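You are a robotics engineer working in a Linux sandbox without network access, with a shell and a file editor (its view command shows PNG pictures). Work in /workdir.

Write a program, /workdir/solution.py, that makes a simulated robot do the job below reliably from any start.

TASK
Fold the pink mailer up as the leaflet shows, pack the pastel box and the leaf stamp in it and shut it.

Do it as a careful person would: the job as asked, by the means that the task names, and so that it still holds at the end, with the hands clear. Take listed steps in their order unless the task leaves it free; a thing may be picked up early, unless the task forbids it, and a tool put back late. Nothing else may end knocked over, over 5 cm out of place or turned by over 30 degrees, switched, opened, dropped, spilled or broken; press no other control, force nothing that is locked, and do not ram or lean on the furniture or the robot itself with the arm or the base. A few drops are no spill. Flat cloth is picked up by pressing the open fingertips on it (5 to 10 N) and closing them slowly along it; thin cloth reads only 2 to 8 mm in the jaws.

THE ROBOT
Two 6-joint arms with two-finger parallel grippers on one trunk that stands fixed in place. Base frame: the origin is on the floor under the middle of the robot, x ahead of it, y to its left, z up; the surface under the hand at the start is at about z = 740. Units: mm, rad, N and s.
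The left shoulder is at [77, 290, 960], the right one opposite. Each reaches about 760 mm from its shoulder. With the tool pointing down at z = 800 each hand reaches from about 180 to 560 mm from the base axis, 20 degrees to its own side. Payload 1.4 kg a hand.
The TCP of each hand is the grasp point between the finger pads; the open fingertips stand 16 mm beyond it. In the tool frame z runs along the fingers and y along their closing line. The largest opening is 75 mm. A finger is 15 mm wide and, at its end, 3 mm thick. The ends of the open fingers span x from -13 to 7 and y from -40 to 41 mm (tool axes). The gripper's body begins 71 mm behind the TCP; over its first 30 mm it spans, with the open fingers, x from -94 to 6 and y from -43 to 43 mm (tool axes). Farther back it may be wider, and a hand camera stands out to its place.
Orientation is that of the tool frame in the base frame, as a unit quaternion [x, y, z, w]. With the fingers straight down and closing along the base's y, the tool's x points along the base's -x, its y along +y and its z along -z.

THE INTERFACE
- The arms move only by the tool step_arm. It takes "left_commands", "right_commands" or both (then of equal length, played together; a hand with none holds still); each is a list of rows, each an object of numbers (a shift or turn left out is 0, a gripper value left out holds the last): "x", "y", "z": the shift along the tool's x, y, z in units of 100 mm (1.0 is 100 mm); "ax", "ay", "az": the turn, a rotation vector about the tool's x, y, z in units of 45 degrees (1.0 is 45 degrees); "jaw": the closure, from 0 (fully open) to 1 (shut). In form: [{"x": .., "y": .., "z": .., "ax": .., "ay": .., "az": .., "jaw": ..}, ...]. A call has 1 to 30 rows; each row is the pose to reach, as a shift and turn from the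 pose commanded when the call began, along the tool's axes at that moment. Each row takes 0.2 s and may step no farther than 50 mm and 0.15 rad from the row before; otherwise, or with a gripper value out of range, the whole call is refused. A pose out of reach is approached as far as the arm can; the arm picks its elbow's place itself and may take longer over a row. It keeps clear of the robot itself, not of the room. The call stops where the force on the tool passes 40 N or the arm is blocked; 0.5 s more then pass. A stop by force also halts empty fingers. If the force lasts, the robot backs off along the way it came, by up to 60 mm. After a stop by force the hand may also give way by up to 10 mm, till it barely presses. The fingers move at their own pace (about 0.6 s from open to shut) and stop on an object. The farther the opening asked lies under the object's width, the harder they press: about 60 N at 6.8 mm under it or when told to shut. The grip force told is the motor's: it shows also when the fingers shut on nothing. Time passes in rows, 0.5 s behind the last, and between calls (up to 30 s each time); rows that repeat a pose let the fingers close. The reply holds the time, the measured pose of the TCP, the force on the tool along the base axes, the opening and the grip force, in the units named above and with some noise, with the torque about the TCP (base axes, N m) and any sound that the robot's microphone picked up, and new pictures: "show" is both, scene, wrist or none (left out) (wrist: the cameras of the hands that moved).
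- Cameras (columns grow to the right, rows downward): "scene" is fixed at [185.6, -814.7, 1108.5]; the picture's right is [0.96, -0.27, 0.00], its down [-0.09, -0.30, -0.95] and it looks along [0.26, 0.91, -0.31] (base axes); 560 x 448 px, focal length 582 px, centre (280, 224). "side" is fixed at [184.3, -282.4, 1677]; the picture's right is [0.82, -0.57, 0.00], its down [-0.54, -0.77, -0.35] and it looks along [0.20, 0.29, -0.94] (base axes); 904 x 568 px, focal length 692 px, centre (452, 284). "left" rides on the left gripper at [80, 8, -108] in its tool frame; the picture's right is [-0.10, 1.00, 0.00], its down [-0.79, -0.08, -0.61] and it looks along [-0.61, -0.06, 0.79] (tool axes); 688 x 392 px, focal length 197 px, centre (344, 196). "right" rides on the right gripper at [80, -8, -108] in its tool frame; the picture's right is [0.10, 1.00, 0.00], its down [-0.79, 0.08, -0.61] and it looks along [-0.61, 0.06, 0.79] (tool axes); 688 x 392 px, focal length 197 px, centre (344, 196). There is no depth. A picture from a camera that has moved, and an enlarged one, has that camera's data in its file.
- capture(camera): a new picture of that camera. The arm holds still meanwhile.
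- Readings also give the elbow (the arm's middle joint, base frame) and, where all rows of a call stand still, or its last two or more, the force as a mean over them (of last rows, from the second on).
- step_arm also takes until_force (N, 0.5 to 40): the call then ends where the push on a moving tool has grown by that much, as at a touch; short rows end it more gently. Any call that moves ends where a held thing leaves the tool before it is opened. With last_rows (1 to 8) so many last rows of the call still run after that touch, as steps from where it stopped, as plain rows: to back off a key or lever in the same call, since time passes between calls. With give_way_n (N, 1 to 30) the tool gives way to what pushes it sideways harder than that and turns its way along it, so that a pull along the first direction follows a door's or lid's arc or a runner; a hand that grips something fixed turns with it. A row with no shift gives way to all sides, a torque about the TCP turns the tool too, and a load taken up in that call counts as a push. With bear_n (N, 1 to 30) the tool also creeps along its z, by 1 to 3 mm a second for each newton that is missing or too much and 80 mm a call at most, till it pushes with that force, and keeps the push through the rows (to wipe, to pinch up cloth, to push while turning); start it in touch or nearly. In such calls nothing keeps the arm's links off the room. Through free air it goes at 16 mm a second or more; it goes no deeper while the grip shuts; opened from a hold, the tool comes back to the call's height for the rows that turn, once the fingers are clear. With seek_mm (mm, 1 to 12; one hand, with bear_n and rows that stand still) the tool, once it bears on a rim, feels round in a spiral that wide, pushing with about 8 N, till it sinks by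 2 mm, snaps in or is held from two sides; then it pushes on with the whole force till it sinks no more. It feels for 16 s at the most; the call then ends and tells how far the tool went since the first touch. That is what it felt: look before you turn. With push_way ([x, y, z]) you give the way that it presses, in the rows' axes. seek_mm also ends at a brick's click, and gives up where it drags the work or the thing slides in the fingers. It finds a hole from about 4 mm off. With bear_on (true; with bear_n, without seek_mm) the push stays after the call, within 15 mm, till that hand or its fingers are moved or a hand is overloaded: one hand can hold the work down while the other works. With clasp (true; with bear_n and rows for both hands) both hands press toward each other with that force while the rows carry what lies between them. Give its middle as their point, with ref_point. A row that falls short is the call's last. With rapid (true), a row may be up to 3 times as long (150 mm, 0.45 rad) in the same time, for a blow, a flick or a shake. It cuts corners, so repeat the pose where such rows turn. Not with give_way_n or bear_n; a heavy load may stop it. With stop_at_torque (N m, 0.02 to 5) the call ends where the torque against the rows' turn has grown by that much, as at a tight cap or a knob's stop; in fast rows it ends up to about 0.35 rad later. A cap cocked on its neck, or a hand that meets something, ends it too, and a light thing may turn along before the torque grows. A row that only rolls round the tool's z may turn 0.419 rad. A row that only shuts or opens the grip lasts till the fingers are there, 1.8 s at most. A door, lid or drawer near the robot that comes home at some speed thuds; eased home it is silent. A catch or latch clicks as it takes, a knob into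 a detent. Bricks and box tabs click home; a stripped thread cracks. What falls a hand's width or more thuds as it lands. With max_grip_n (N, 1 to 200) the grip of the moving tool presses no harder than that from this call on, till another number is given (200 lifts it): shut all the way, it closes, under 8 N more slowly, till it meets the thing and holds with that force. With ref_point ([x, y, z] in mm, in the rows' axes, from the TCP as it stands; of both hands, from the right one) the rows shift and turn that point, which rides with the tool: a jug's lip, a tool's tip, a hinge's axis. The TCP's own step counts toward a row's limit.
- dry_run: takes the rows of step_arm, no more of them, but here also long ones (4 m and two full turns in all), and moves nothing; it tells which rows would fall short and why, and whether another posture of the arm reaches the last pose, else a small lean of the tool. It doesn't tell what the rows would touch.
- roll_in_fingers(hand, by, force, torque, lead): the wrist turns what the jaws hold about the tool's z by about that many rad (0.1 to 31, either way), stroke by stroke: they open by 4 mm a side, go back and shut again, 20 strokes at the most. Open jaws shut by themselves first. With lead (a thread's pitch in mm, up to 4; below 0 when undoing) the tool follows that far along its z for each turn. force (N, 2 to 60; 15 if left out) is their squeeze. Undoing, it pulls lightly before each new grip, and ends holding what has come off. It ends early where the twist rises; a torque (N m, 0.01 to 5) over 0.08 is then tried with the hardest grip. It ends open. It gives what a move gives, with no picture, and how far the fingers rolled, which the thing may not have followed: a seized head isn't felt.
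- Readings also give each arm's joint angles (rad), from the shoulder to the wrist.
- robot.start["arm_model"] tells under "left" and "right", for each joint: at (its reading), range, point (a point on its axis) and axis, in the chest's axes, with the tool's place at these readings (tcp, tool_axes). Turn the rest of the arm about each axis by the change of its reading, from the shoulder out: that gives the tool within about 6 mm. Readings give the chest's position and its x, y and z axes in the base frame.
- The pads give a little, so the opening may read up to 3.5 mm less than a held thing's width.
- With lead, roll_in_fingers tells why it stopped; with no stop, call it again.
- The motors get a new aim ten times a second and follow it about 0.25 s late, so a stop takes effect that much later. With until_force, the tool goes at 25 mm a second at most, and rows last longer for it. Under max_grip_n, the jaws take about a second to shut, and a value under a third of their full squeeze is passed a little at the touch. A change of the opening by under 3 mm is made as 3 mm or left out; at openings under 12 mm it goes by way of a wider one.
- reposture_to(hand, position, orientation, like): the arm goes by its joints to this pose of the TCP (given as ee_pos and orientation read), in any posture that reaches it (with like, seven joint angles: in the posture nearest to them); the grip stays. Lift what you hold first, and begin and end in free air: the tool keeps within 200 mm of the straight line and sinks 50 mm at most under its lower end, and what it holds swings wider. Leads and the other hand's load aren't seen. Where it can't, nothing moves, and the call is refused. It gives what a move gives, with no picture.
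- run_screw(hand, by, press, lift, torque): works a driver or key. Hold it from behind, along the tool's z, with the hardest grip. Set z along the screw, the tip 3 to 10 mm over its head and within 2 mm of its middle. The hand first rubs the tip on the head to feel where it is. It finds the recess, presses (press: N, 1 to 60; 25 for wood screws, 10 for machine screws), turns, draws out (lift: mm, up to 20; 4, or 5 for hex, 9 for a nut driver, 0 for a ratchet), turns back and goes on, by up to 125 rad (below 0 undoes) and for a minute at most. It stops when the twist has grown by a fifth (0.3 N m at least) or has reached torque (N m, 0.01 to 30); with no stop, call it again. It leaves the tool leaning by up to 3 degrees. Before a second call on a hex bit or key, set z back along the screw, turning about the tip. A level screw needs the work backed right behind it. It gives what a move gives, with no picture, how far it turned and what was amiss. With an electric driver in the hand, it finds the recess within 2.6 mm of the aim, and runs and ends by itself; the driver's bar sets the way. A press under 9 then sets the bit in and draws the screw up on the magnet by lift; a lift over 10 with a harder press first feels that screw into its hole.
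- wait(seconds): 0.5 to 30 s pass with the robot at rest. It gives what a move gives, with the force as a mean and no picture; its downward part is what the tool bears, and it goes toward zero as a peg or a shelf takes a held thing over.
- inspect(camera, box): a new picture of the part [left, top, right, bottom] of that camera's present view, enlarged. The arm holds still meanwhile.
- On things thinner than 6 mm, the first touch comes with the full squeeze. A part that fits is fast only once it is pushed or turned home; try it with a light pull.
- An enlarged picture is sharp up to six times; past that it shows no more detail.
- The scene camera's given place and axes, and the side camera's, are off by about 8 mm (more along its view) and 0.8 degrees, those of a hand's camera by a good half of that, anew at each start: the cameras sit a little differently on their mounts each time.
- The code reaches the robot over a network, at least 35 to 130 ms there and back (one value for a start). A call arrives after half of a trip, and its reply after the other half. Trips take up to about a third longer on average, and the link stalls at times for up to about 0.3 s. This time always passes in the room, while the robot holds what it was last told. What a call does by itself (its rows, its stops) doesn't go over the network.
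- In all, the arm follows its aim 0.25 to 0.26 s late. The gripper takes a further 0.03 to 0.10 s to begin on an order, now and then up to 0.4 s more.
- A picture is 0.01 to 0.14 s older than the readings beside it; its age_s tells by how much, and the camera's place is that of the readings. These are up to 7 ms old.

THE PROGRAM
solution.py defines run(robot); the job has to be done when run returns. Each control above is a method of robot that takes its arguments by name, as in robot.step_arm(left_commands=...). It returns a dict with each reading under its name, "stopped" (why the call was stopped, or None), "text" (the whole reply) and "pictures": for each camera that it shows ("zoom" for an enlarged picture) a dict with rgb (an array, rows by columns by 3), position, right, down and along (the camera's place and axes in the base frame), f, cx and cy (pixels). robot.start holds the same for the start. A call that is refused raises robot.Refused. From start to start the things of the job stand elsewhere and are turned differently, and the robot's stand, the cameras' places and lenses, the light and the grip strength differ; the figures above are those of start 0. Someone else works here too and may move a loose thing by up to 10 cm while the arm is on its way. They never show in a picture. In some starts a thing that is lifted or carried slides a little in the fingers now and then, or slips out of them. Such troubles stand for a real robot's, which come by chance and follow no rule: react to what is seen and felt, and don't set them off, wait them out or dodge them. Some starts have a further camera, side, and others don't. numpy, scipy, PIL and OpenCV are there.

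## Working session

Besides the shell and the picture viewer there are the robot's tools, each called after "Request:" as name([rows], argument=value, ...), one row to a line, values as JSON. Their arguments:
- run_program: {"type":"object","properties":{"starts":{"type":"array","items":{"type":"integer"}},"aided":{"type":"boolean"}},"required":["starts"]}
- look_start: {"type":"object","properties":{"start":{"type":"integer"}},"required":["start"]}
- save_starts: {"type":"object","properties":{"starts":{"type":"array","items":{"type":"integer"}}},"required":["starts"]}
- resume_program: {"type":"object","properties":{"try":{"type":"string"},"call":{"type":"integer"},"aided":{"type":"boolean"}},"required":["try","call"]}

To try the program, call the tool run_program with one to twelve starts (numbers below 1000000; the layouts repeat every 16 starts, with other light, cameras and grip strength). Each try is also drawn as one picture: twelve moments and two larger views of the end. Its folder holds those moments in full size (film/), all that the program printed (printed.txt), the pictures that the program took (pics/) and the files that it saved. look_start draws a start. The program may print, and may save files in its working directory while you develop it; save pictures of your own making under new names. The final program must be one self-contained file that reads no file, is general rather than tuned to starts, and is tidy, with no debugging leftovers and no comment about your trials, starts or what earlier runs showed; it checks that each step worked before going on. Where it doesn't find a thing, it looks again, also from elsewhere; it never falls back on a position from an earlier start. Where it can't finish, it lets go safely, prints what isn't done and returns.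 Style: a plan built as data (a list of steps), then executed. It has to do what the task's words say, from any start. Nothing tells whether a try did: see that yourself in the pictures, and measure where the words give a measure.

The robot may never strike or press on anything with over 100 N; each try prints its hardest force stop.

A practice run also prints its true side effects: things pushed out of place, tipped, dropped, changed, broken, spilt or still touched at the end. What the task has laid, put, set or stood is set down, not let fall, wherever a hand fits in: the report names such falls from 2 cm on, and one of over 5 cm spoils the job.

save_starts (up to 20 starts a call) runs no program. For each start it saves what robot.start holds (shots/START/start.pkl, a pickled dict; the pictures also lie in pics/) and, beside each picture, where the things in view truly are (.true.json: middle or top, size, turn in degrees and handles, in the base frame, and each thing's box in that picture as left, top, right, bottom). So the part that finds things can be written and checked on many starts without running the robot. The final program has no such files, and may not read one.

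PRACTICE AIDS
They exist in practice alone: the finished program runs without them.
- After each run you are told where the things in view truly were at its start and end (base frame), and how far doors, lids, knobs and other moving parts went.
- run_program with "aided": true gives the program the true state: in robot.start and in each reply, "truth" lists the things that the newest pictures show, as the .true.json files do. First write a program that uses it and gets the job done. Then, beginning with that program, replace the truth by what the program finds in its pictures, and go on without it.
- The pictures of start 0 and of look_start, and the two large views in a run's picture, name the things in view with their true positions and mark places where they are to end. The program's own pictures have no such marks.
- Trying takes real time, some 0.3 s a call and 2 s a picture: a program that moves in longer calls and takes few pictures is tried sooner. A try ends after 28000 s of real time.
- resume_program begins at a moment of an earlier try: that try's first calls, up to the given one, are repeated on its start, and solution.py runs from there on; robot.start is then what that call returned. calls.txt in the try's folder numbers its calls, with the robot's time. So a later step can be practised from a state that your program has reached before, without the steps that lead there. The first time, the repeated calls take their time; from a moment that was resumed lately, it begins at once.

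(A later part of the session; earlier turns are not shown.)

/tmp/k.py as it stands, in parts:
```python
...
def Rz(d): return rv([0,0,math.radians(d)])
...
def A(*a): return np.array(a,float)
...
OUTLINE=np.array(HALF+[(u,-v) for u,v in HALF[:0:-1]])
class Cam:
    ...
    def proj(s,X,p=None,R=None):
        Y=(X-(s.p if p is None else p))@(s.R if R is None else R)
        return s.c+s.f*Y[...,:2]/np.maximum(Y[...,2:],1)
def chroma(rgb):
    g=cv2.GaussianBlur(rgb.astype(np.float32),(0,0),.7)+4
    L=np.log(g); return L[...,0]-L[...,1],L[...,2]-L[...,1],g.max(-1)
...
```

Request:
run_program(starts=[3])

```text
start 3: the program ran to its end; ended at 43 s after 29 calls; force stops 0; side effects: none; picture: runs/005_start3/film.png
truly, at the start (base frame, mm): pink mailer middle [375.0, -65.0, 741.0], turned -95.0 degrees; pastel box middle [371.0, 290.0, 749.0], turned -29.0 degrees; pink mailer inside top [379.0, -66.0, 743.0], turned -95.0 degrees; leaf stamp middle [412.0, -328.0, 749.0], turned -77.0 degrees; pink mailer right wall top middle [363.0, -218.0, 741.0], turned to -0.0 degrees (shut 90.0, open 0.0); pink mailer right outer wall middle [365.0, -184.0, 741.0], turned to -0.0 degrees (shut 90.0, open 0.0); pink mailer right inner wall middle [360.0, -251.0, 741.0], turned to -0.0 degrees (shut 90.0, open 0.0); pink mailer right front ear middle [286.0, -166.0, 741.0], turned to -0.0 degrees (shut 90.0, open 0.0); pink mailer left front ear middle [303.0, 48.0, 741.0], turned to -0.0 degrees (shut 90.0, open 0.0); pink mailer left inner wall middle [389.0, 120.0, 741.0], turned to -0.0 degrees (shut 90.0, open 0.0); pink mailer left wall top middle [387.0, 87.0, 741.0], turned to -0.0 degrees (shut 90.0, open 0.0); pink mailer left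 outer wall middle [384.0, 53.0, 741.0], turned to -0.0 degrees (shut 90.0, open 0.0); pink mailer right back ear middle [447.0, -179.0, 741.0], turned to 0.0 degrees (shut 90.0, open 0.0); pink mailer front wall middle [293.0, -59.0, 741.0], turned to 0.0 degrees (shut 90.0, open 0.0); pink mailer left back ear middle [463.0, 35.0, 741.0], turned to 0.0 degrees (shut 90.0, open 0.0); pink mailer back wall middle [457.0, -72.0, 741.0], turned to -0.0 degrees (shut 90.0, open 0.0)
truly, at the end (base frame, mm): pink mailer middle [375.0, -65.0, 741.0], turned -95.0 degrees; pastel box middle [371.0, 290.0, 749.0], turned -29.0 degrees; pink mailer inside top [379.0, -66.0, 743.0], turned -95.0 degrees; leaf stamp middle [412.0, -328.0, 749.0], turned -77.0 degrees; pink mailer front wall middle [293.0, -59.0, 742.0], turned to 0.0 degrees (shut 90.0, open 0.0); pink mailer back wall middle [457.0, -72.0, 742.0], turned to -0.0 degrees (shut 90.0, open 0.0); pink mailer right outer wall middle [365.0, -184.0, 742.0], turned to 0.0 degrees (shut 90.0, open 0.0); pink mailer right front ear middle [286.0, -166.0, 742.0], turned to 0.0 degrees (shut 90.0, open 0.0); pink mailer left outer wall middle [384.0, 53.0, 742.0], turned to 0.0 degrees (shut 90.0, open 0.0); pink mailer left front ear middle [303.0, 48.0, 742.0], turned to 0.0 degrees (shut 90.0, open 0.0); pink mailer right back ear middle [447.0, -179.0, 742.0], turned to 0.0 degrees (shut 90.0, open 0.0); pink mailer right wall top middle [363.0, -218.0, 742.0], turned to -0.0 degrees (shut 90.0, open 0.0); pink mailer left back ear middle [463.0, 35.0, 742.0], turned to 0.0 degrees (shut 90.0, open 0.0); pink mailer left wall top middle [387.0, 87.0, 742.0], turned to -0.0 degrees (shut 90.0, open 0.0); pink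 mailer right inner wall middle [360.0, -251.0, 742.0], turned to -0.0 degrees (shut 90.0, open 0.0); pink mailer lid middle [537.0, -78.0, 741.0], turned to -0.0 degrees (shut 90.0, open 0.0)
truly, parts that move: pink mailer right wall top turns from 90 (shut) to 0 (open) degrees: -0 at the start, -0 to -0 on the way, -0 at the end; pink mailer right outer wall turns from 90 (shut) to 0 (open) degrees: -0 at the start, -0 to -0 on the way, 0 at the end; pink mailer right inner wall turns from 90 (shut) to 0 (open) degrees: -0 at the start, -0 to -0 on the way, -0 at the end; pink mailer right front ear turns from 90 (shut) to 0 (open) degrees: -0 at the start, -0 to -0 on the way, 0 at the end; pink mailer left front ear turns from 90 (shut) to 0 (open) degrees: -0 at the start, -0 to -0 on the way, 0 at the end; pink mailer left inner wall turns from 90 (shut) to 0 (open) degrees: -0 at the start, -0 to -0 on the way, -0 at the end; pink mailer left wall top turns from 90 (shut) to 0 (open) degrees: -0 at the start, -0 to -0 on the way, -0 at the end; pink mailer left outer wall turns from 90 (shut) to 0 (open) degrees: -0 at the start, -0 to -0 on the way, 0 at the end
3.4  8.8] w=0.0 g=41.5 q=[0.6, 0.76, 0.0, 1.69, 0.68, 1.56, 0.6]
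z735 t=28.9 r p=[349.  -70.4 758.5] err=[-1.  -0.4 23.5] rot=[0.3 0.2 0. ] F=[-4.1 -4.3 11.8] w=0.0 g=41.3 q=[0.6, 0.77, 0.0, 1.69, 0.68, 1.56, 0.6]
z730 t=30.1 r p=[348.9 -70.2 758.2] err=[-1.1 -0.2 28.2] rot=[0.3 0.3 0. ] F=[-5.2 -3.5 14.6] w=0.0 g=41.1 q=[0.6, 0.77, 0.0, 1.69, 0.68, 1.56, 0.6]
z720 t=31.4 r p=[348.9 -70.1 757.8] err=[-1.1 -0.1 37.8] rot=[0.3 0.5 0. ] F=[-4.8 -5.4 19. ] w=0.0 g=41.6 q=[0.6, 0.77, 0.0, 1.69, 0.69, 1.56, 0.6]
z740 t=33.1 r p=[349.  -70.2 758.7] err=[-1.  -0.2 18.7] rot=[0.3 0.5 0. ] F=[-2.8 -1.8 10. ] w=0.0 g=41.3 q=[0.6, 0.77, 0.0, 1.68, 0.69, 1.56, 0.6]
z760 t=34.7 r p=[349.2 -70.4 759.7] err=[-0.8 -0.4 -0.3] rot=[0.3 0.5 0. ] F=[ 1.4 -0.7  0.6] w=0.0 g=41.6 q=[0.6, 0.77, 0.0, 1.68, 0.7, 1.56, 0.6]
z780 t=36.3 r p=[346.4 -72.3 772. ] err=[-3.6 -2.3 -8. ] rot=[-0.1  1.   0. ] F=[ 0.6  0.7 -2.3] w=0.0 g=41.2 q=[0.6, 0.74, 0.0, 1.68, 0.74, 1.56, 0.6]
STOP stopped in row 11 (right hand): the force on the tool changed by as much as was asked; the commanded pose now lies on the row's line, as far along as the tool got
t: 39.0
left_ee_pos: [319.4, 108.5, 954.4]
left_orientation: [0.0, 1.0, 0.001, 0.009]
left_ft_force: [-0.7, -1.0, 0.3]
left_torque: [-0.02, -0.01, -0.02]
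left_gripper_width: 74.9
left_gripper_force: 0.1
left_joint angles: [0.569, 0.323, 0.0, 1.548, 1.257, 1.583, 0.569]
left_elbow: [146.9, 244.0, 1210.2]
right_ee_pos: [350.9, -70.2, 761.1]
right_orientation: [0.001, 1.0, 0.004, -0.003]
right_ft_force: [1.7, 2.4, -1.0]
right_torque: [-0.06, 0.04, -0.03]
right_gripper_width: 0.0
right_gripper_force: 41.5
right_joint angles: [0.597, 0.766, 0.0, 1.679, 0.698, 1.56, 0.599]
right_elbow: [227.9, -186.2, 1150.0]
right joints allow a turn about the tool's z of: [1.396, -2.793]
chest position: [0.2, 0.1, 959.9]
chest axes: [[1.0, 0.0, 0.0], [0.0, 1.0, 0.0], [0.0, 0.0, 1.0]]
stopped in row 11 (right hand): the force on the tool changed by as much as was asked; the commanded pose now lies on the row's line, as far along as the tool got
uf t=39.0 r p=[350.9 -70.2 761.1] err=[0. 0. 0.] rot=[0. 0. 0.] F=[ 1.7  2.4 -1. ] w=0.0 g=41.5 q=[0.6, 0.77, 0.0, 1.68, 0.7, 1.56, 0.6]
up t=41.0 r p=[346.  -73.  789.1] err=[ -4.   -3.  -10.9] rot=[-0.6  0.8  0.1] F=[ 0.5 -0.1 -2. ] w=0.0 g=41.8 q=[0.6, 0.7, 0.0, 1.66, 0.79, 1.57, 0.6]
up t=43.0 r p=[351.5 -68.  764.4] err=[1.5 2.  4.4] rot=[ 0.3 -0.6  0.2] F=[1.2 0.  0.7] w=0.0 g=41.1 q=[0.61, 0.75, 0.0, 1.68, 0.69, 1.57, 0.6]
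```

```bash
cd /workdir; head -28 runs/005_start3/printed.txt | cut -c1-250
```

```text
right hand would fall short: row 2 (row 2: joint 4 at its end (1 is at the shoulder); short by 371.0 mm and 0.0 rad; no clear posture reaches the last pose from here)
rep t=1.0 r p=[ 351.9 -149.8  853.6] err=[1.9 0.2 3.6] rot=[ 0.7 -0.3  0.2] F=[ 1.2 -0.8  3. ] w=74.9 g=0.0 q=[0.42, 0.45, 0.0, 1.78, 0.9, 1.56, 0.41]
, -0.8, 3.0]
right_torque: [-0.04, 0.13, 0.05]
right_gripper_width: 74.9
right_gripper_force: 0.0
right_joint angles: [0.417, 0.452, 0.0, 1.782, 0.897, 1.562, 0.414]
right_elbow: [184.0, -245.0, 1198.0]
chest position: [0.2, 0.1, 959.9]
chest axes: [[1.0, 0.0, 0.0], [0.0, 1.0, 0.0], [0.0, 0.0, 1.0]]
m t=3.8 r p=[ 350.  -150.8  846.6] err=[ 0.  -0.8 -3.4] rot=[0. 1. 0.] F=[ 6.4  1.1 -0.4] w=0.0 g=41.1 q=[0.42, 0.48, 0.0, 1.78, 0.9, 1.56, 0.42]
m t=6.6 r p=[ 348.4 -147.5  850.9] err=[-1.6  2.5  0.9] rot=[ 0.6 -0.5 -0.2] F=[-6.2 -2.5 -0.5] w=0.0 g=41.5 q=[0.43, 0.45, 0.0, 1.8, 0.88, 1.56, 0.43]
m t=9.4 r p=[ 348.8 -147.3  847.4] err=[-1.2  2.7 -2.6] rot=[ 0.   0.9 -0.1] F=[ 3.   2.4 -0.3] w=0.0 g=41.7 q=[0.43, 0.48, 0.0, 1.77, 0.9, 1.56, 0.43]
m t=12.1 r p=[ 349.2 -150.6  851.5] err=[-0.8 -0.6  1.5] rot=[ 0.5 -0.3  0.1] F=[-3.6 -2.5 -0.7] w=0.0 g=41.5 q=[0.42, 0.45, 0.0, 1.8, 0.89, 1.56, 0.42]
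m t=14.9 r p=[ 351.3 -149.   856.1] err=[1.3 1.  6.1] rot=[ 0.6 -0.3  0. ] F=[3.7 0.8 1.9] w=0.0 g=41.8 q=[0.42, 0.45, 0.0, 1.78, 0.91, 1.56, 0.42]
m t=17.6 r p=[ 347.2 -150.7  843.4] err=[-2.8 -0.7 -6.6] rot=[0. 1. 0.] F=[ 1.2 -0.9 -2. ] w=0.0 g=41.1 q=[0.42, 0.48, 0.0, 1.79, 0.89, 1.56, 0.42]
z770 t=21.6 r p=[346.1 -73.1 772.9] err=[-3.9 -3.1  2.9] rot=[0.2 0.7 0. ] F=[-3.1 -3.4  0.2] w=0.0 g=41.1 q=[0.6, 0.73, 0.0, 1.69, 0.73, 1.56, 0.6]
z760 t=23.0 r p=[348.1 -71.5 764.7] err=[-1.9 -1.5  4.7] rot=[0.5 0.3 0. ] F=[-1.5 -2.   1.1] w=0.0 g=41.4 q=[0.6, 0.75, 0.0, 1.69, 0.7, 1.56, 0.6]
z755 t=24.2 r p=[348.9 -70.6 759.7] err=[-1.1 -0.6  4.7] rot=[0.3 0.3 0. ] F=[-1.2 -1.9  1.3] w=0.0 g=41.2 q=[0.6, 0.76, 0.0, 1.69, 0.69, 1.56, 0.6]
z750 t=25.4 r p=[349.2 -70.5 759.2] err=[-0.8 -0.5  9.2] rot=[0.5 0.2 0. ] F=[-1.3 -2.7  4.7] w=0.0 g=41.8 q=[0.6, 0.76, 0.0, 1.69, 0.68, 1.56, 0.6]
z745 t=26.5 r p=[349.1 -70.5 758.9] err=[-0.9 -0.5 13.9] rot=[0.5 0.2 0. ] F=[-2.3 -2.6  6.2] w=0.0 g=41.3 q=[0.6, 0.76, 0.0, 1.69, 0.68, 1.56, 0.6]
z740 t=27.7 r p=[349.  -70.5 758.7] err=[-1.  -0.5 18.7] rot=[0.3 0.2 0. ] F=[-2.9 -3.4  8.8] w=0.0 g=41.5 q=[0.6, 0.76, 0.0, 1.69, 0.68, 1.56, 0.6]
z735 t=28.9 r p=[349.  -70.4 758.5] err=[-1.  -0.4 23.5] rot=[0.3 0.2 0. ] F=[-4.1 -4.3 11.8] w=0.0 g=41.3 q=[0.6, 0.77, 0.0, 1.69, 0.68, 1.56, 0.6]
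z730 t=30.1 r p=[348.9 -70.2 758.2] err=[-1.1 -0.2 28.2] rot=[0.3 0.3 0. ] F=[-5.2 -3.5 14.6] w=0.0 g=41.1 q=[0.6, 0.77, 0.0, 1.69, 0.68, 1.56, 0.6]
z720 t=31.4 r p=[348.9 -70.1 757.8] err=[-1.1 -0.1 37.8] rot=[0.3 0.5 0. ] F=[-4.8 -5.4 19. ] w=0.0 g=41.6 q=[0.6, 0.77, 0.0, 1.69, 0.69, 1.56, 0.6]
z740 t=33.1 r p=[349.  -70.2 758.7] err=[-1.  -0.2 18.7] rot=[0.3 0.5 0. ] F=[-2.8 -1.8 10. ] w=0.0 g=41.3 q=[0.6, 0.77, 0.0, 1.68, 0.69, 1.56, 0.6]
z760 t=34.7 r p=[349.2 -70.4 759.7] err=[-0.8 -0.4 -0.3] rot=[0.3 0.5 0. ] F=[ 1.4 -0.7  0.6] w=0.0 g=41.6 q=[0.6, 0.77, 0.0, 1.68, 0.7, 1.56, 0.6]
z780 t=36.3 r p=[346.4 -72.3 772. ] err=[-3.6 -2.3 -8. ] rot=[-0.1  1.   0. ] F=[ 0.6  0.7 -2.3] w=0.0 g=41.2 q=[0.6, 0.74, 0.0, 1.68, 0.74, 1.56, 0.6]
```

```bash
cd /workdir
cat > /tmp/a.py <<'E'
import pickle,json,glob
np.set_printoptions(precision=2)
rows={}
for s in range(16):
    st=pickle.load(open(f'shots/{s}/start.pkl','rb'))
    T={t['name']:t for f in glob.glob(f'shots/{s}/pics/*.true.json') for t in json.load(open(f))['things']}; m=T['pink mailer']
    X=np.c_[OUTLINE,np.full(len(OUTLINE),2)]@Rz(m['yaw']+90).T+A(*m['centre'])
    L=[]
    for c in('scene','side','left','right'):
        cam=Cam(st['pictures'][c]); a,b,v=chroma(cam.rgb); M=np.zeros(a.shape,'u1'); cv2.fillPoly(M,[np.int32(cam.proj(X))],1)
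        ring=cv2.dilate(M,np.ones((61,61)))>M
        p=(M>0)&(v>70)&(a>.2); g=ring&(v>50)&(a<np.median(a[p])-.3)&(b<np.median(b[p])-.05)
        L.append(f"{c[:2]} P {np.median(a[p]):.2f} {np.median(b[p]):.2f} G {np.median(a[g]):.2f} {np.median(b[g]):.2f}")
    print(s,' | '.join(L))
E
cat dev/base.py dev/kin.py dev/vis.py /tmp/a.py > /tmp/k.py; python3 /tmp/k.py 2>/dev/null
```

```text
0 sc P 0.34 0.01 G -0.14 -0.20 | si P 0.35 0.03 G -0.14 -0.18 | le P 0.33 0.03 G -0.14 -0.18 | ri P 0.34 0.02 G -0.16 -0.19
1 sc P 0.32 0.04 G -0.16 -0.18 | si P 0.33 0.01 G -0.14 -0.20 | le P 0.33 0.03 G -0.15 -0.18 | ri P 0.33 0.01 G -0.16 -0.21
2 sc P 0.32 0.07 G -0.16 -0.14 | si P 0.40 -0.01 G -0.08 -0.23 | le P 0.40 0.02 G -0.08 -0.20 | ri P 0.36 0.02 G -0.13 -0.20
3 sc P 0.53 -0.07 G 0.06 -0.29 | si P 0.31 0.05 G -0.18 -0.16 | le P 0.39 -0.01 G -0.09 -0.22 | ri P 0.38 0.00 G -0.10 -0.21
4 sc P 0.43 -0.06 G -0.05 -0.27 | si P 0.38 -0.05 G -0.11 -0.25 | le P 0.39 -0.04 G -0.10 -0.26 | ri P 0.38 -0.05 G -0.11 -0.26
5 sc P 0.35 -0.01 G -0.12 -0.22 | si P 0.43 -0.05 G -0.05 -0.27 | le P 0.30 -0.02 G -0.09 -0.21 | ri P 0.32 -0.00 G -0.15 -0.21
6 sc P 0.38 -0.04 G -0.10 -0.25 | si P 0.37 -0.03 G -0.12 -0.24 | le P 0.38 -0.04 G -0.12 -0.25 | ri P 0.32 -0.01 G -0.18 -0.22
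7 sc P 0.30 0.06 G -0.17 -0.14 | si P 0.29 0.06 G -0.18 -0.14 | le P 0.29 0.06 G -0.18 -0.15 | ri P 0.27 0.08 G -0.21 -0.13
8 sc P 0.40 0.02 G -0.07 -0.20 | si P 0.32 0.01 G -0.14 -0.20 | le P 0.27 0.01 G -0.10 -0.19 | ri P 0.34 0.01 G -0.13 -0.22
9 sc P 0.36 -0.04 G -0.14 -0.25 | si P 0.38 -0.03 G -0.11 -0.24 | le P 0.32 -0.01 G -0.16 -0.23 | ri P 0.32 -0.01 G -0.18 -0.22
10 sc P 0.32 0.00 G -0.16 -0.21 | si P 0.32 0.03 G -0.17 -0.18 | le P 0.29 0.04 G -0.18 -0.17 | ri P 0.35 0.01 G -0.14 -0.21
11 sc P 0.31 0.03 G -0.09 -0.16 | si P 0.34 0.05 G -0.13 -0.15 | le P 0.31 0.01 G -0.09 -0.18 | ri P 0.36 0.01 G -0.11 -0.20
12 sc P 0.32 -0.00 G -0.17 -0.21 | si P 0.36 -0.04 G -0.13 -0.25 | le P 0.34 -0.04 G -0.13 -0.25 | ri P 0.37 -0.03 G -0.13 -0.25
13 sc P 0.34 -0.01 G -0.14 -0.22 | si P 0.34 0.01 G -0.14 -0.21 | le P 0.33 0.01 G -0.16 -0.21 | ri P 0.38 -0.04 G -0.10 -0.25
14 sc P 0.38 -0.03 G -0.12 -0.24 | si P 0.40 -0.03 G -0.09 -0.24 | le P 0.37 -0.01 G -0.11 -0.22 | ri P 0.38 -0.01 G -0.12 -0.22
15 sc P 0.36 0.01 G -0.12 -0.20 | si P 0.35 0.01 G -0.13 -0.20 | le P 0.35 0.01 G -0.14 -0.21 | ri P 0.34 0.02 G -0.14 -0.20
```

```bash
cd /workdir; mkdir -p old; mv dev/* old/; cat > dev/a_geom.py <<'E'
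import math

import cv2
import numpy as np
from scipy.optimize import least_squares
from scipy.spatial.transform import Rotation

# ----------------------------------------------------------------------------------------------
# Geometry (mm; angles in degrees unless they are joint angles)
# ----------------------------------------------------------------------------------------------
DEG = math.pi / 180
TABLE = 740.0
DOWN = np.diag([-1.0, 1.0, -1.0])
SIDE = {"left": 1, "right": -1}
HAND = {1: "left", -1: "right"}


def vec(*values):
    return np.array(values, float)


def unit(v):
    return v / (np.linalg.norm(v, axis=-1, keepdims=True) + 1e-12)


def rot(v):
    """Rotation matrix of a rotation vector (rad)."""
    return cv2.Rodrigues(np.asarray(v, float))[0]


def rotvec(R):
    return Rotation.from_matrix(R).as_rotvec()


def rx(a):
    c, s = math.cos(a), math.sin(a)
    return np.array([[1, 0, 0], [0, c, -s], [0, s, c]])


def ry(a):
    c, s = math.cos(a), math.sin(a)
    return np.array([[c, 0, s], [0, 1, 0], [-s, 0, c]])


def rz(a):
    c, s = math.cos(a), math.sin(a)
    return np.array([[c, -s, 0], [s, c, 0], [0, 0, 1]])


def attitude(roll=0.0, ahead=0.0, left=0.0):
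    """Tool axes: fingers down, their flared side turned `roll` to the left of straight ahead,
    then tilted so that the tips point `ahead` degrees forward and `left` degrees to the left."""
    return rot(vec(left, -ahead, 0) * DEG) @ rz(roll * DEG) @ DOWN


class Trouble(Exception):
    """A step cannot be finished."""


E
cat > dev/b_arm.py <<'E'
# ----------------------------------------------------------------------------------------------
# Arms
# ----------------------------------------------------------------------------------------------
WRIST_TO_TCP = vec(44, 0, 166.8)
TCP_TO_TIP = vec(-1, 0, 16)
JOINT_LOW = vec(-2.58, -1.53, 0.05, -1.535, 0.04, -2.055)
JOINT_HIGH = vec(3.0, 2.05, 3.05, 1.535, 3.1, 2.055)
PLAY = vec(0.2, 0.08, 0.08, 0.05, 0.1, 0.07) * DEG
FRICTION = vec(0.3, 0.95, 0.8, 0.55, 0.55, 0.5) * DEG
LENS = {"left": (vec(79.8, 7.8, -108.3), rot([-0.49557, -0.54752, 1.6019])),
        "right": (vec(79.8, -7.8, -108.3), rot([-0.53341, -0.48375, 1.41611]))}


def forward(side, q):
    """TCP pose at the joint angles q."""
    turn, pitch = rz(-side * q[0]), ry(q[1] + q[2] + q[3])
    wrist = rx(-side * (q[4] - math.pi / 2)) @ rz(-side * q[5])
    p = (vec(20, 0, 0) + ry(q[1]) @ vec(0, 0, 264) + ry(q[1] + q[2]) @ vec(-60, 0, 245)
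         + pitch @ (vec(0, 0, 73.5) + wrist @ WRIST_TO_TCP))
    return vec(60, 300 * side, 960) + turn @ p, turn @ pitch @ wrist


def inverse(side, p, R):
    """Joint angles of a TCP pose, or None beyond the arm's length."""
    w = p - R @ WRIST_TO_TCP - vec(60, 300 * side, 960)
    heading = math.atan2(w[1], w[0])
    M = rz(-heading) @ R
    pitch = math.atan2(M[0, 2], M[2, 2]) % (2 * math.pi)
    r, z = math.hypot(w[0], w[1]) - 20 - 73.5 * math.sin(pitch), w[2] - 73.5 * math.cos(pitch)
    fore = math.hypot(60, 245)
    c = (r * r + z * z - 264 ** 2 - fore ** 2) / (2 * 264 * fore)
    if abs(c) > 1:
        return None
    bend = math.acos(c)
    shoulder = math.atan2(r, z) - math.atan2(fore * math.sin(bend), 264 + fore * c)
    elbow = bend + math.atan2(60, 245)
    return vec(-side * heading, shoulder, elbow, pitch - shoulder - elbow,
               math.pi / 2 + side * math.asin(np.clip(M[1, 2], -1, 1)),
               -side * math.atan2(M[1, 0], M[1, 1]))


class Arm:
    """One arm. Poses are those of the middle of the fingertips, as they truly stand.

    `errors` holds what the readings leave out: joint offsets (6), the shift (3) and tilt (2) of
    the arm's foot, and the shift (3) and turn (3) of the camera on its mount."""

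    SPREAD = np.r_[[3.0] * 6, 8, 8, 4, 0.4, 0.4, [4.0] * 3, [0.5] * 3]

    def __init__(self, name):
        self.name, self.side = name, SIDE[name]
        self.errors = np.zeros(17)
        self.friction = FRICTION.copy()
        self.way = np.zeros(6)       # the way each joint last moved, -1 to 1
        self.trim = np.zeros(6)      # extra joint command found by settling
        self.q = self.sent = self.goal = self.wanted = None
        self.opening = 75.0

    def foot(self, errors):
        tilt = rot(vec(errors[9], errors[10], 0) * DEG)
        base = vec(60, 300 * self.side, 919)
        return base - tilt @ base + errors[6:9], tilt

    def tip_at(self, q, way, errors):
        p, R = forward(self.side, q + errors[:6] * DEG - PLAY * way)
        shift, tilt = self.foot(errors)
        return shift + tilt @ (p + R @ TCP_TO_TIP), tilt @ R

    def lens_at(self, q, way, errors):
        p, R = self.tip_at(q, way, errors)
        place, axes = LENS[self.name]
        return p + R @ (place - TCP_TO_TIP + errors[11:14]), R @ rot(errors[14:] * DEG) @ axes

    def tip(self):
        return self.tip_at(self.q, self.way, self.errors)

    def joints_for(self, p, R):
        shift, tilt = self.foot(self.errors)
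        q = inverse(self.side, tilt.T @ (p - R @ TCP_TO_TIP - shift), tilt.T @ R)
        return None if q is None else q - self.errors[:6] * DEG

    def room(self, p, R):
        """How far (rad) a pose is from the nearest joint limit or from a stretched elbow."""
        q = self.joints_for(p, R)
        return -1.0 if q is None else min((q - JOINT_LOW).min(), (JOINT_HIGH - q).min(), q[2] - 0.4)

    def read(self, reply):
        q = np.delete(np.array(reply[self.name + "_joint angles"], float), 2)
        p = np.array(reply[self.name + "_ee_pos"], float)
        self.q, self.width = q, reply[self.name + "_gripper_width"]
        self.force = np.array(reply[self.name + "_ft_force"], float)

    def command(self, p, R):
        """The TCP pose to send for a fingertip pose: it leads each joint by its friction."""
        q = self.joints_for(p, R)
        if q is None or self.room(p, R) < -0.1:
            raise Trouble(f"the {self.name} hand cannot reach {np.round(p)}")
        step = (q - self.wanted) / (0.12 * DEG)
        way = np.clip(self.way + step, -1, 1)
        self.trim *= np.exp(-np.abs(step) / 30) * (np.abs(way - self.way) < 0.5)
        self.way, self.wanted, self.goal = way, q, (p, R)
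        return self.lead()

    def lead(self):
        q = self.wanted + self.way * (self.friction + PLAY) + self.trim
        return forward(self.side, np.clip(q, JOINT_LOW, JOINT_HIGH))

    def lag(self):
        return self.wanted + self.way * PLAY - self.q


class Rig:
    """Both arms and the cameras."""

    def __init__(self, robot):
        self.robot = robot
        self.arms = {name: Arm(name) for name in SIDE}
        self.heard = ""
        self.take(robot.start)
        for arm in self.arms.values():
            arm.goal = arm.tip()

    def call(self, control, **arguments):
        return getattr(self.robot, control)(**arguments)

    def take(self, reply):
        self.reply = reply
        self.heard += str(reply.get("sound") or "")
        for arm in self.arms.values():
            arm.read(reply)
        return reply

    def anchor(self, name, pose=None):
        """Go to a pose by its joints, which also makes the commanded pose known."""
        arm = self.arms[name]
        arm.goal = pose or arm.tip()
        arm.wanted = arm.joints_for(*arm.goal)
        arm.way, arm.trim = np.zeros(6), np.zeros(6)
        arm.sent = p, R = arm.lead()
        self.take(self.call("reposture_to", hand=name, position=p.tolist(),
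                            orientation=Rotation.from_matrix(R).as_quat().tolist(),
                            like=np.insert(arm.wanted, 2, 0.0).tolist()))

    def move(self, paths, speed=30.0, hold=0, **options):
        """Run each hand through its list of (place, axes, opening); None keeps a value.
        `speed` is in mm a row. Hands with several waypoints pass them together."""
        paths = {n: p if isinstance(p, list) else [p] for n, p in paths.items()}
        now = {n: self.arms[n].goal + (self.arms[n].opening,) for n in paths}
        rows = {n: [] for n in paths}
        legs = max(len(p) for p in paths.values())
        for leg in range(legs):
            then = {n: tuple(old if new is None else new
                             for old, new in zip(now[n], p[min(leg, len(p) - 1)]))
                    for n, p in paths.items()}
            turns = {n: rotvec(now[n][1].T @ then[n][1]) for n in paths}
            count = max(max(np.linalg.norm(then[n][0] - now[n][0]) / speed,
                            np.linalg.norm(turns[n]) / min(0.1, speed * 0.012)) for n in paths)
            count = max(1, math.ceil(count))
            shares = list(np.arange(1, count + 1) / count)
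            if leg == legs - 1 and speed > 12:
                shares[-1:] = [1 - 0.45 / count, 1 - 0.15 / count, 1.0]
            for n in paths:
                for t in shares:
                    pose = self.arms[n].command(now[n][0] + t * (then[n][0] - now[n][0]),
                                                now[n][1] @ rot(t * turns[n]))
                    rows[n].append(pose + (now[n][2] + t * (then[n][2] - now[n][2]),))
            now = then
        for n in paths:
            rows[n] += rows[n][-1:] * hold
            self.arms[n].opening = now[n][2]
        return self.play(rows, **options)

    def play(self, rows, **options):
        """Send commanded TCP poses, halving steps that are too long for one row."""
        k, last = 0, {n: self.arms[n].sent for n in rows}
        while k < len(next(iter(rows.values()))):
            turns = {n: rotvec(last[n][1].T @ rows[n][k][1]) for n in rows}
            if any(np.linalg.norm(rows[n][k][0] - last[n][0]) > 48
                   or np.linalg.norm(turns[n]) > 0.145 for n in rows):
                for n in rows:
                    rows[n].insert(k, ((last[n][0] + rows[n][k][0]) / 2,
                                       last[n][1] @ rot(turns[n] / 2), rows[n][k][2]))
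            else:
                last, k = {n: rows[n][k] for n in rows}, k + 1
        size = math.ceil(k / math.ceil(k / 30))
        for first in range(0, k, size):
            commands = {}
            for n in rows:
                (p0, R0), part = self.arms[n].sent, rows[n][first:first + size]
                commands[n + "_commands"] = [
                    dict(zip(("x", "y", "z", "ax", "ay", "az", "jaw"),
                             map(float, (*(R0.T @ (p - p0) / 100), *(rotvec(R0.T @ R) / (45 * DEG)),
                                         np.clip(1 - opening / 75, 0, 1)))))
                    for p, R, opening in part]
                self.arms[n].sent = part[-1][:2]
            if self.take(self.call("step_arm", **commands, **options))["stopped"]:
                for n in rows:
                    self.arms[n].goal = self.arms[n].tip()
                    self.arms[n].sent = forward(self.arms[n].side, self.arms[n].q)
                    self.arms[n].wanted = self.arms[n].q.copy()
                raise Trouble(self.reply["stopped"])
        return self.reply

    def miss(self, name):
        arm = self.arms[name]
        return arm.tip()[0] - arm.goal[0]

    def settle(self, *names, within=0.8):
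        """In free air, take out what is left between the wanted and the measured joint angles."""
        for _ in range(4):
            late = [self.arms[n] for n in names if np.linalg.norm(self.miss(n)) > within]
            if not late:
                return
            for arm in late:
                lag = arm.lag()
                off = np.abs(lag) > 0.07 * DEG
                back = off & (lag * arm.way < 0)
                arm.trim = np.where(back, -np.sign(lag) * 0.15 * arm.friction,
                                    arm.trim + off * np.clip(lag, -DEG, DEG))
                arm.way = np.where(back, np.sign(lag), arm.way)
            self.play({arm.name: [arm.lead() + (arm.opening,)] for arm in late})


E
cat > dev/c_pic.py <<'E'
# ----------------------------------------------------------------------------------------------
# Pictures
# ----------------------------------------------------------------------------------------------
PINK, GREEN = vec(0.35, 0.0), vec(-0.13, -0.21)     # log(R/G), log(B/G) in neutral light


def sample(image, xy):
    return cv2.remap(image, xy[..., 0].astype(np.float32), xy[..., 1].astype(np.float32),
                     cv2.INTER_LINEAR, borderMode=cv2.BORDER_CONSTANT, borderValue=0)


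def chroma(rgb):
    logs = np.log(rgb + 4)
    return logs[..., [0, 2]] - logs[..., 1:2]


def colour_cast(rgb):
    """The shift of chroma that best explains a picture as pink card on the green top."""
    smooth = cv2.GaussianBlur(rgb.astype(np.float32), (0, 0), 1.2)
    ab = chroma(smooth)[(smooth.max(-1) > 50) & (smooth.max(-1) < 245)]
    counts = np.histogram2d(ab[:, 0], ab[:, 1], 200, [[-1, 1], [-1, 1]])[0].astype(np.float32)
    counts = cv2.GaussianBlur(counts, (0, 0), 1.5)
    shifts = np.stack(np.meshgrid(np.arange(-0.2, 0.3, 0.005), np.arange(-0.2, 0.2, 0.005)), -1)
    score = np.prod([sample(counts, (shifts + c)[..., ::-1] * 100 + 99.5) + 1
                     for c in (PINK, GREEN)], axis=0)
    return shifts.reshape(-1, 2)[score.argmax()]


class Picture:
    """A picture with its camera's pose, and masks of what is pink card and green top."""

    def __init__(self, data, cast, camera):
        self.camera, self.rgb = camera, data["rgb"]
        self.p = np.array(data["position"], float)
        U, _, V = np.linalg.svd(np.array([data["right"], data["down"], data["along"]], float).T)
        self.R, self.f, self.c = U @ V, data["f"], vec(data["cx"], data["cy"]) - 0.5
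        self.smooth = cv2.GaussianBlur(self.rgb.astype(np.float32), (0, 0), 0.7)
        self.smooth *= np.exp(-vec(cast[0], 0, cast[1])).astype(np.float32)
        self.ab, self.light = chroma(self.smooth), self.smooth.max(-1)
        a, b = self.ab[..., 0], self.ab[..., 1]
        self.pink = (a > 0.2) & (a < 0.8) & (np.abs(b) < 0.14) & (self.light > 35)
        self.green = (a < -0.02) & (a > -0.3) & (b < -0.09) & (b > -0.35) & (self.light > 20)

    def project(self, X, p=None, R=None):
        Y = (X - (self.p if p is None else p)) @ (self.R if R is None else R)
        return self.c + self.f * Y[..., :2] / np.maximum(Y[..., 2:], 1)

    def on_plane(self, xy, z):
        rays = np.concatenate([(xy - self.c) / self.f, np.ones(xy.shape[:-1] + (1,))], -1) @ self.R.T
        return self.p + rays * ((z - self.p[2]) / rays[..., 2:])

    def from_above(self, image, corner, size, step, z):
        """`image` laid on the plane at height z: rows go along x and columns along y."""
        x, y = np.meshgrid(corner[0] + step * np.arange(size[0]),
                           corner[1] + step * np.arange(size[1]), indexing="ij")
        X = np.stack([x, y, np.full_like(x, z, float)], -1)
        xy = np.where(((X - self.p) @ self.R[:, 2] > 5)[..., None], self.project(X), -9)
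        return sample(image.astype(np.float32), np.clip(xy, -9, 3000))

    def rims(self, xy, normal, reach):
        """Along each normal, the offset (px) of the nearest step from pink out to green."""
        t = np.arange(-reach - 3, reach + 3.01, 0.5)
        line = np.clip(xy[:, None] + normal[:, None] * t[None, :, None], -9, 3000)
        pink, green = (sample(m.astype(np.float32), line) > 0.5 for m in (self.pink, self.green))
        red = sample(self.smooth[..., 0] - 1.05 * self.smooth[..., 1], line)
        slope, t = red[:, 5:-7] - red[:, 7:-5], t[6:-6]
        score = slope * (pink[:, :-12] & green[:, 12:]) * (1 - 0.5 * np.abs(t) / (reach + 1))
        return peak(score, slope, t)


def peak(score, curve, t):
    """Per row: where (in t) the score is highest, refined on the curve, and whether it is > 0."""
    i, k = np.arange(len(score)), score.argmax(1)
    before, after = curve[i, np.maximum(k - 1, 0)], curve[i, np.minimum(k + 1, len(t) - 1)]
    bend = np.minimum(before - 2 * curve[i, k] + after, -1e-6)
    return t[k] + (t[1] - t[0]) * np.clip(0.5 * (before - after) / bend, -1, 1), score[i, k] > 0


def along_edges(outline, step=4.0, spare=1.5):
    """Points along a closed outline, with the direction of their edge."""
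    points, ways = [], []
    for a, b in zip(outline, np.roll(outline, -1, 0)):
        length = np.linalg.norm(b - a)
        if length > 2 * spare + 1:
            n = max(1, int(length / step))
            for t in (np.arange(n) + 0.5) / n:
                points.append(a + (b - a) * (spare + t * (length - 2 * spare)) / length)
                ways.append((b - a) / length)
    return np.array(points), np.array(ways)


E
cat > dev/d_flat.py <<'E'
# ----------------------------------------------------------------------------------------------
# The flat blank: finding it, and calibrating the cameras and the arms on its outline
# ----------------------------------------------------------------------------------------------
# The mailer's frame: origin on the table under the middle of its floor, u to the lid, v to the left.
CARD = 3.0
HALF_OUTLINE = [
    (-101.7, 0), (-103.2, 5.5), (-107.2, 9.5), (-112.5, 11), (-112.5, 85.6), (-110.7, 85.6),
    (-109, 108), (-95, 133), (-58, 133), (-54.8, 130), (-54.8, 92), (-53, 92), (-53, 150.3),
    (-49, 150.3), (-46, 215.7), (-9.5, 215.7), (-8, 218.5), (8, 218.5), (9.5, 215.7), (46, 215.7),
    (49, 150.3), (53, 150.3), (53, 92), (54.8, 92), (54.8, 130), (58, 133), (95, 133), (109, 108),
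    (110.7, 85.6), (112.7, 85.6), (112.7, 78), (115, 78), (116.5, 88), (122, 100), (131, 110),
    (143, 120), (157.5, 129.5), (188, 129.5), (206, 78), (212.7, 78), (212.7, 73), (245, 73),
    (253.5, 71.3), (260.7, 66.5), (265.5, 59.4), (267.2, 51)]
OUTLINE = np.array(HALF_OUTLINE + [(u, -v) for u, v in HALF_OUTLINE[:0:-1]])
RIM, RIM_WAY = along_edges(OUTLINE)
MAP_CORNER, MAP_STEP, MAP_SIZE = (-100, -700), 4.0, (300, 350)


def find_blank(pictures):
    """Rough pose (x, y, turn) of the flat blank, and the share of it that was seen to fit."""
    votes = sum(p.from_above(p.pink * 1.0 - p.green, MAP_CORNER, MAP_SIZE, MAP_STEP, TABLE + CARD)
                for p in pictures).clip(-1, 1)
    best = (-1, None)
    for turn in range(-90, 91, 3):
        shape = np.zeros((151, 151), np.float32)
        corners = OUTLINE @ rz(turn * DEG)[:2, :2].T / MAP_STEP + 75
        cv2.fillPoly(shape, [np.int32(np.round(corners[:, ::-1]))], 1)
        ring = cv2.dilate(shape, np.ones((11, 11))) - shape
        score = cv2.filter2D(votes, -1, shape - ring, borderType=cv2.BORDER_CONSTANT)
        score /= shape.sum() + ring.sum()
        i, j = np.unravel_index(score.argmax(), score.shape)
        if score[i, j] > best[0]:
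            best = score[i, j], vec(MAP_CORNER[0] + i * MAP_STEP, MAP_CORNER[1] + j * MAP_STEP, turn)
    return best[1], best[0]


def fit_camera(picture, pose, reaches=(25, 15, 8, 5, 3, 3)):
    """The camera pose that lays the outline of the flat blank (at `pose`) on the picture.
    Returns place, axes, the weight matrix of the fit and the number of points that agree."""
    turn = rz(pose[2] * DEG)
    X = np.c_[RIM, np.zeros(len(RIM))] @ turn.T + vec(pose[0], pose[1], 0)
    way = np.c_[RIM_WAY, np.zeros(len(RIM))] @ turn.T
    out = np.cross([0, 0, 1], way)
    p, R = picture.p, picture.R
    for reach in reaches:
        X[:, 2] = TABLE + np.where(((p - X) * out).sum(1) > 0, 0.3, CARD - 0.3)
        xy = picture.project(X, p, R)
        normal = unit(picture.project(X + way, p, R) - xy) @ [[0, -1], [1, 0]]
        normal *= np.sign(((picture.project(X + out, p, R) - xy) * normal).sum(1))[:, None]
        offset, seen = picture.rims(xy, normal, reach)
        seen &= (X - p) @ R[:, 2] > 20
        if seen.sum() < 30:
            return p, R, np.zeros((6, 6)), 0
        found = (xy + normal * offset[:, None])[seen]

        def gaps(d):
            return ((picture.project(X[seen], p + d[:3], rot(d[3:] * DEG) @ R) - found)
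                    * normal[seen]).sum(1)

        for _ in range(4):
            r = gaps(np.zeros(6))
            J = np.array([gaps(0.01 * e) - r for e in np.eye(6)]).T / 0.01
            weight = 1 / (1 + (r / max(0.5, reach / 4)) ** 2)
            H = J.T @ (J * weight[:, None])
            d = -np.linalg.solve(H + 0.01 * np.eye(6), J.T @ (weight * r))
            p, R = p + d[:3], rot(d[3:] * DEG) @ R
    return p, R, H, int((np.abs(r) < 1).sum())


def fit_arm(arm, views):
    """The arm's errors that explain the camera poses found in `views`, and how well (mm)."""
    place, axes = LENS[arm.name]
    to_tip = axes.T @ (TCP_TO_TIP - place)

    def gaps(errors):
        rows = []
        for q, way, p, R in views:
            p0, R0 = arm.lens_at(q, way, errors)
            rows.append(np.r_[(p - p0 + (R - R0) @ to_tip) / 0.5, rotvec(R @ R0.T) / (0.12 * DEG)])
        return np.array(rows)

    errors = least_squares(lambda e: np.r_[gaps(e).ravel(), e / Arm.SPREAD], arm.errors,
                           loss="soft_l1", f_scale=2.0).x
    return errors, 0.5 * np.linalg.norm(gaps(errors)[:, :3], axis=1)


E
cat > /tmp/a.py <<'E'
import pickle,json,glob,time
np.set_printoptions(precision=2,suppress=True,linewidth=200)
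for s in range(16):
    st=pickle.load(open(f'shots/{s}/start.pkl','rb'))
    T={t['name']:t for f in glob.glob(f'shots/{s}/pics/*.true.json') for t in json.load(open(f))['things']}; m=T['pink mailer']
    t=time.time()
    P={c:Picture(d,colour_cast(d['rgb']),c) for c,d in st['pictures'].items()}
    tr=vec(*m['centre'][:2],m['yaw']+90)
    a,sa=find_blank([P['scene']]); b,sb=find_blank([P['scene'],P['left'],P['right']])
    print(s,a-tr,round(sa,2),b-tr,round(sb,2),[colour_cast(d['rgb']).round(2).tolist() for d in st['pictures'].values()],round(time.time()-t,1))
E
cat dev/[a-d]_*.py /tmp/a.py > /tmp/k.py; python3 /tmp/k.py
```

```text
0 [ -5. -22.   1.] 0.91 [ -9. -10.  -2.] 0.89 [[-0.01, 0.01], [-0.02, 0.03], [-0.01, 0.03], [-0.01, 0.03]] 1.1
1 [ 4.  4. -2.] 0.92 [ 4.  0. -2.] 0.92 [[-0.03, 0.05], [-0.03, 0.02], [-0.02, 0.04], [-0.02, 0.02]] 1.1
2 [-3. -6. -1.] 0.91 [-3. -2. -1.] 0.9 [[-0.03, 0.07], [0.0, 0.02], [0.05, 0.02], [0.05, -0.01]] 1.0
3 [17. -3.  2.] 0.88 [ 1. -3.  2.] 0.92 [[0.19, -0.07], [0.03, 0.01], [0.04, -0.0], [-0.04, 0.05]] 1.0
4 [ 15. -17.   2.] 0.86 [ 15. -17.   2.] 0.85 [[0.08, -0.05], [0.02, -0.04], [0.04, -0.04], [0.03, -0.04]] 1.0
5 [-27.  20.   0.] 0.87 [-15.  12.   3.] 0.73 [[0.01, -0.01], [-0.02, -0.0], [0.05, -0.03], [0.08, -0.05]] 1.0
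6 [-15.  -3.   0.] 0.62 [-15.   9.   0.] 0.79 [[0.03, -0.03], [-0.04, -0.0], [0.03, -0.04], [0.02, -0.03]] 1.0
7 [-6. 32.  0.] 0.86 [-2. 16. -3.] 0.83 [[-0.04, 0.07], [-0.08, 0.08], [-0.05, 0.06], [-0.05, 0.07]] 1.1
8 [ 8. 32. -1.] 0.82 [ 4. 16. -1.] 0.8 [[0.06, 0.02], [-0.0, 0.01], [0.02, 0.03], [-0.02, 0.02]] 1.0
9 [15. -9. -1.] 0.92 [ 3. -5.  2.] 0.83 [[0.01, -0.04], [-0.04, -0.01], [-0.02, -0.01], [0.02, -0.03]] 1.0
10 [ 11. -13.  -1.] 0.92 [3. 3. 2.] 0.88 [[-0.03, 0.01], [-0.0, 0.01], [-0.05, 0.04], [-0.04, 0.04]] 1.0
11 [ 7. 24.  1.] 0.87 [19.  0.  1.] 0.71 [[0.03, 0.04], [0.02, 0.01], [0.02, 0.02], [-0.0, 0.05]] 1.0
12 [14. -5.  0.] 0.75 [-2. 15.  3.] 0.74 [[-0.03, -0.0], [0.02, -0.03], [-0.0, -0.03], [0.01, -0.04]] 1.0
13 [ 0. 27. -2.] 0.89 [-8.  3.  1.] 0.88 [[-0.01, -0.01], [0.04, -0.04], [-0.02, 0.01], [-0.0, 0.01]] 1.1
14 [-20.   5.  -1.] 0.85 [-8.  9. -1.] 0.89 [[0.02, -0.02], [0.02, -0.0], [0.02, -0.01], [0.04, -0.03]] 1.0
15 [ 1. -1.  0.] 0.92 [1. 3. 0.] 0.81 [[0.01, 0.02], [-0.01, 0.02], [-0.0, 0.01], [-0.0, 0.01]] 1.0
```

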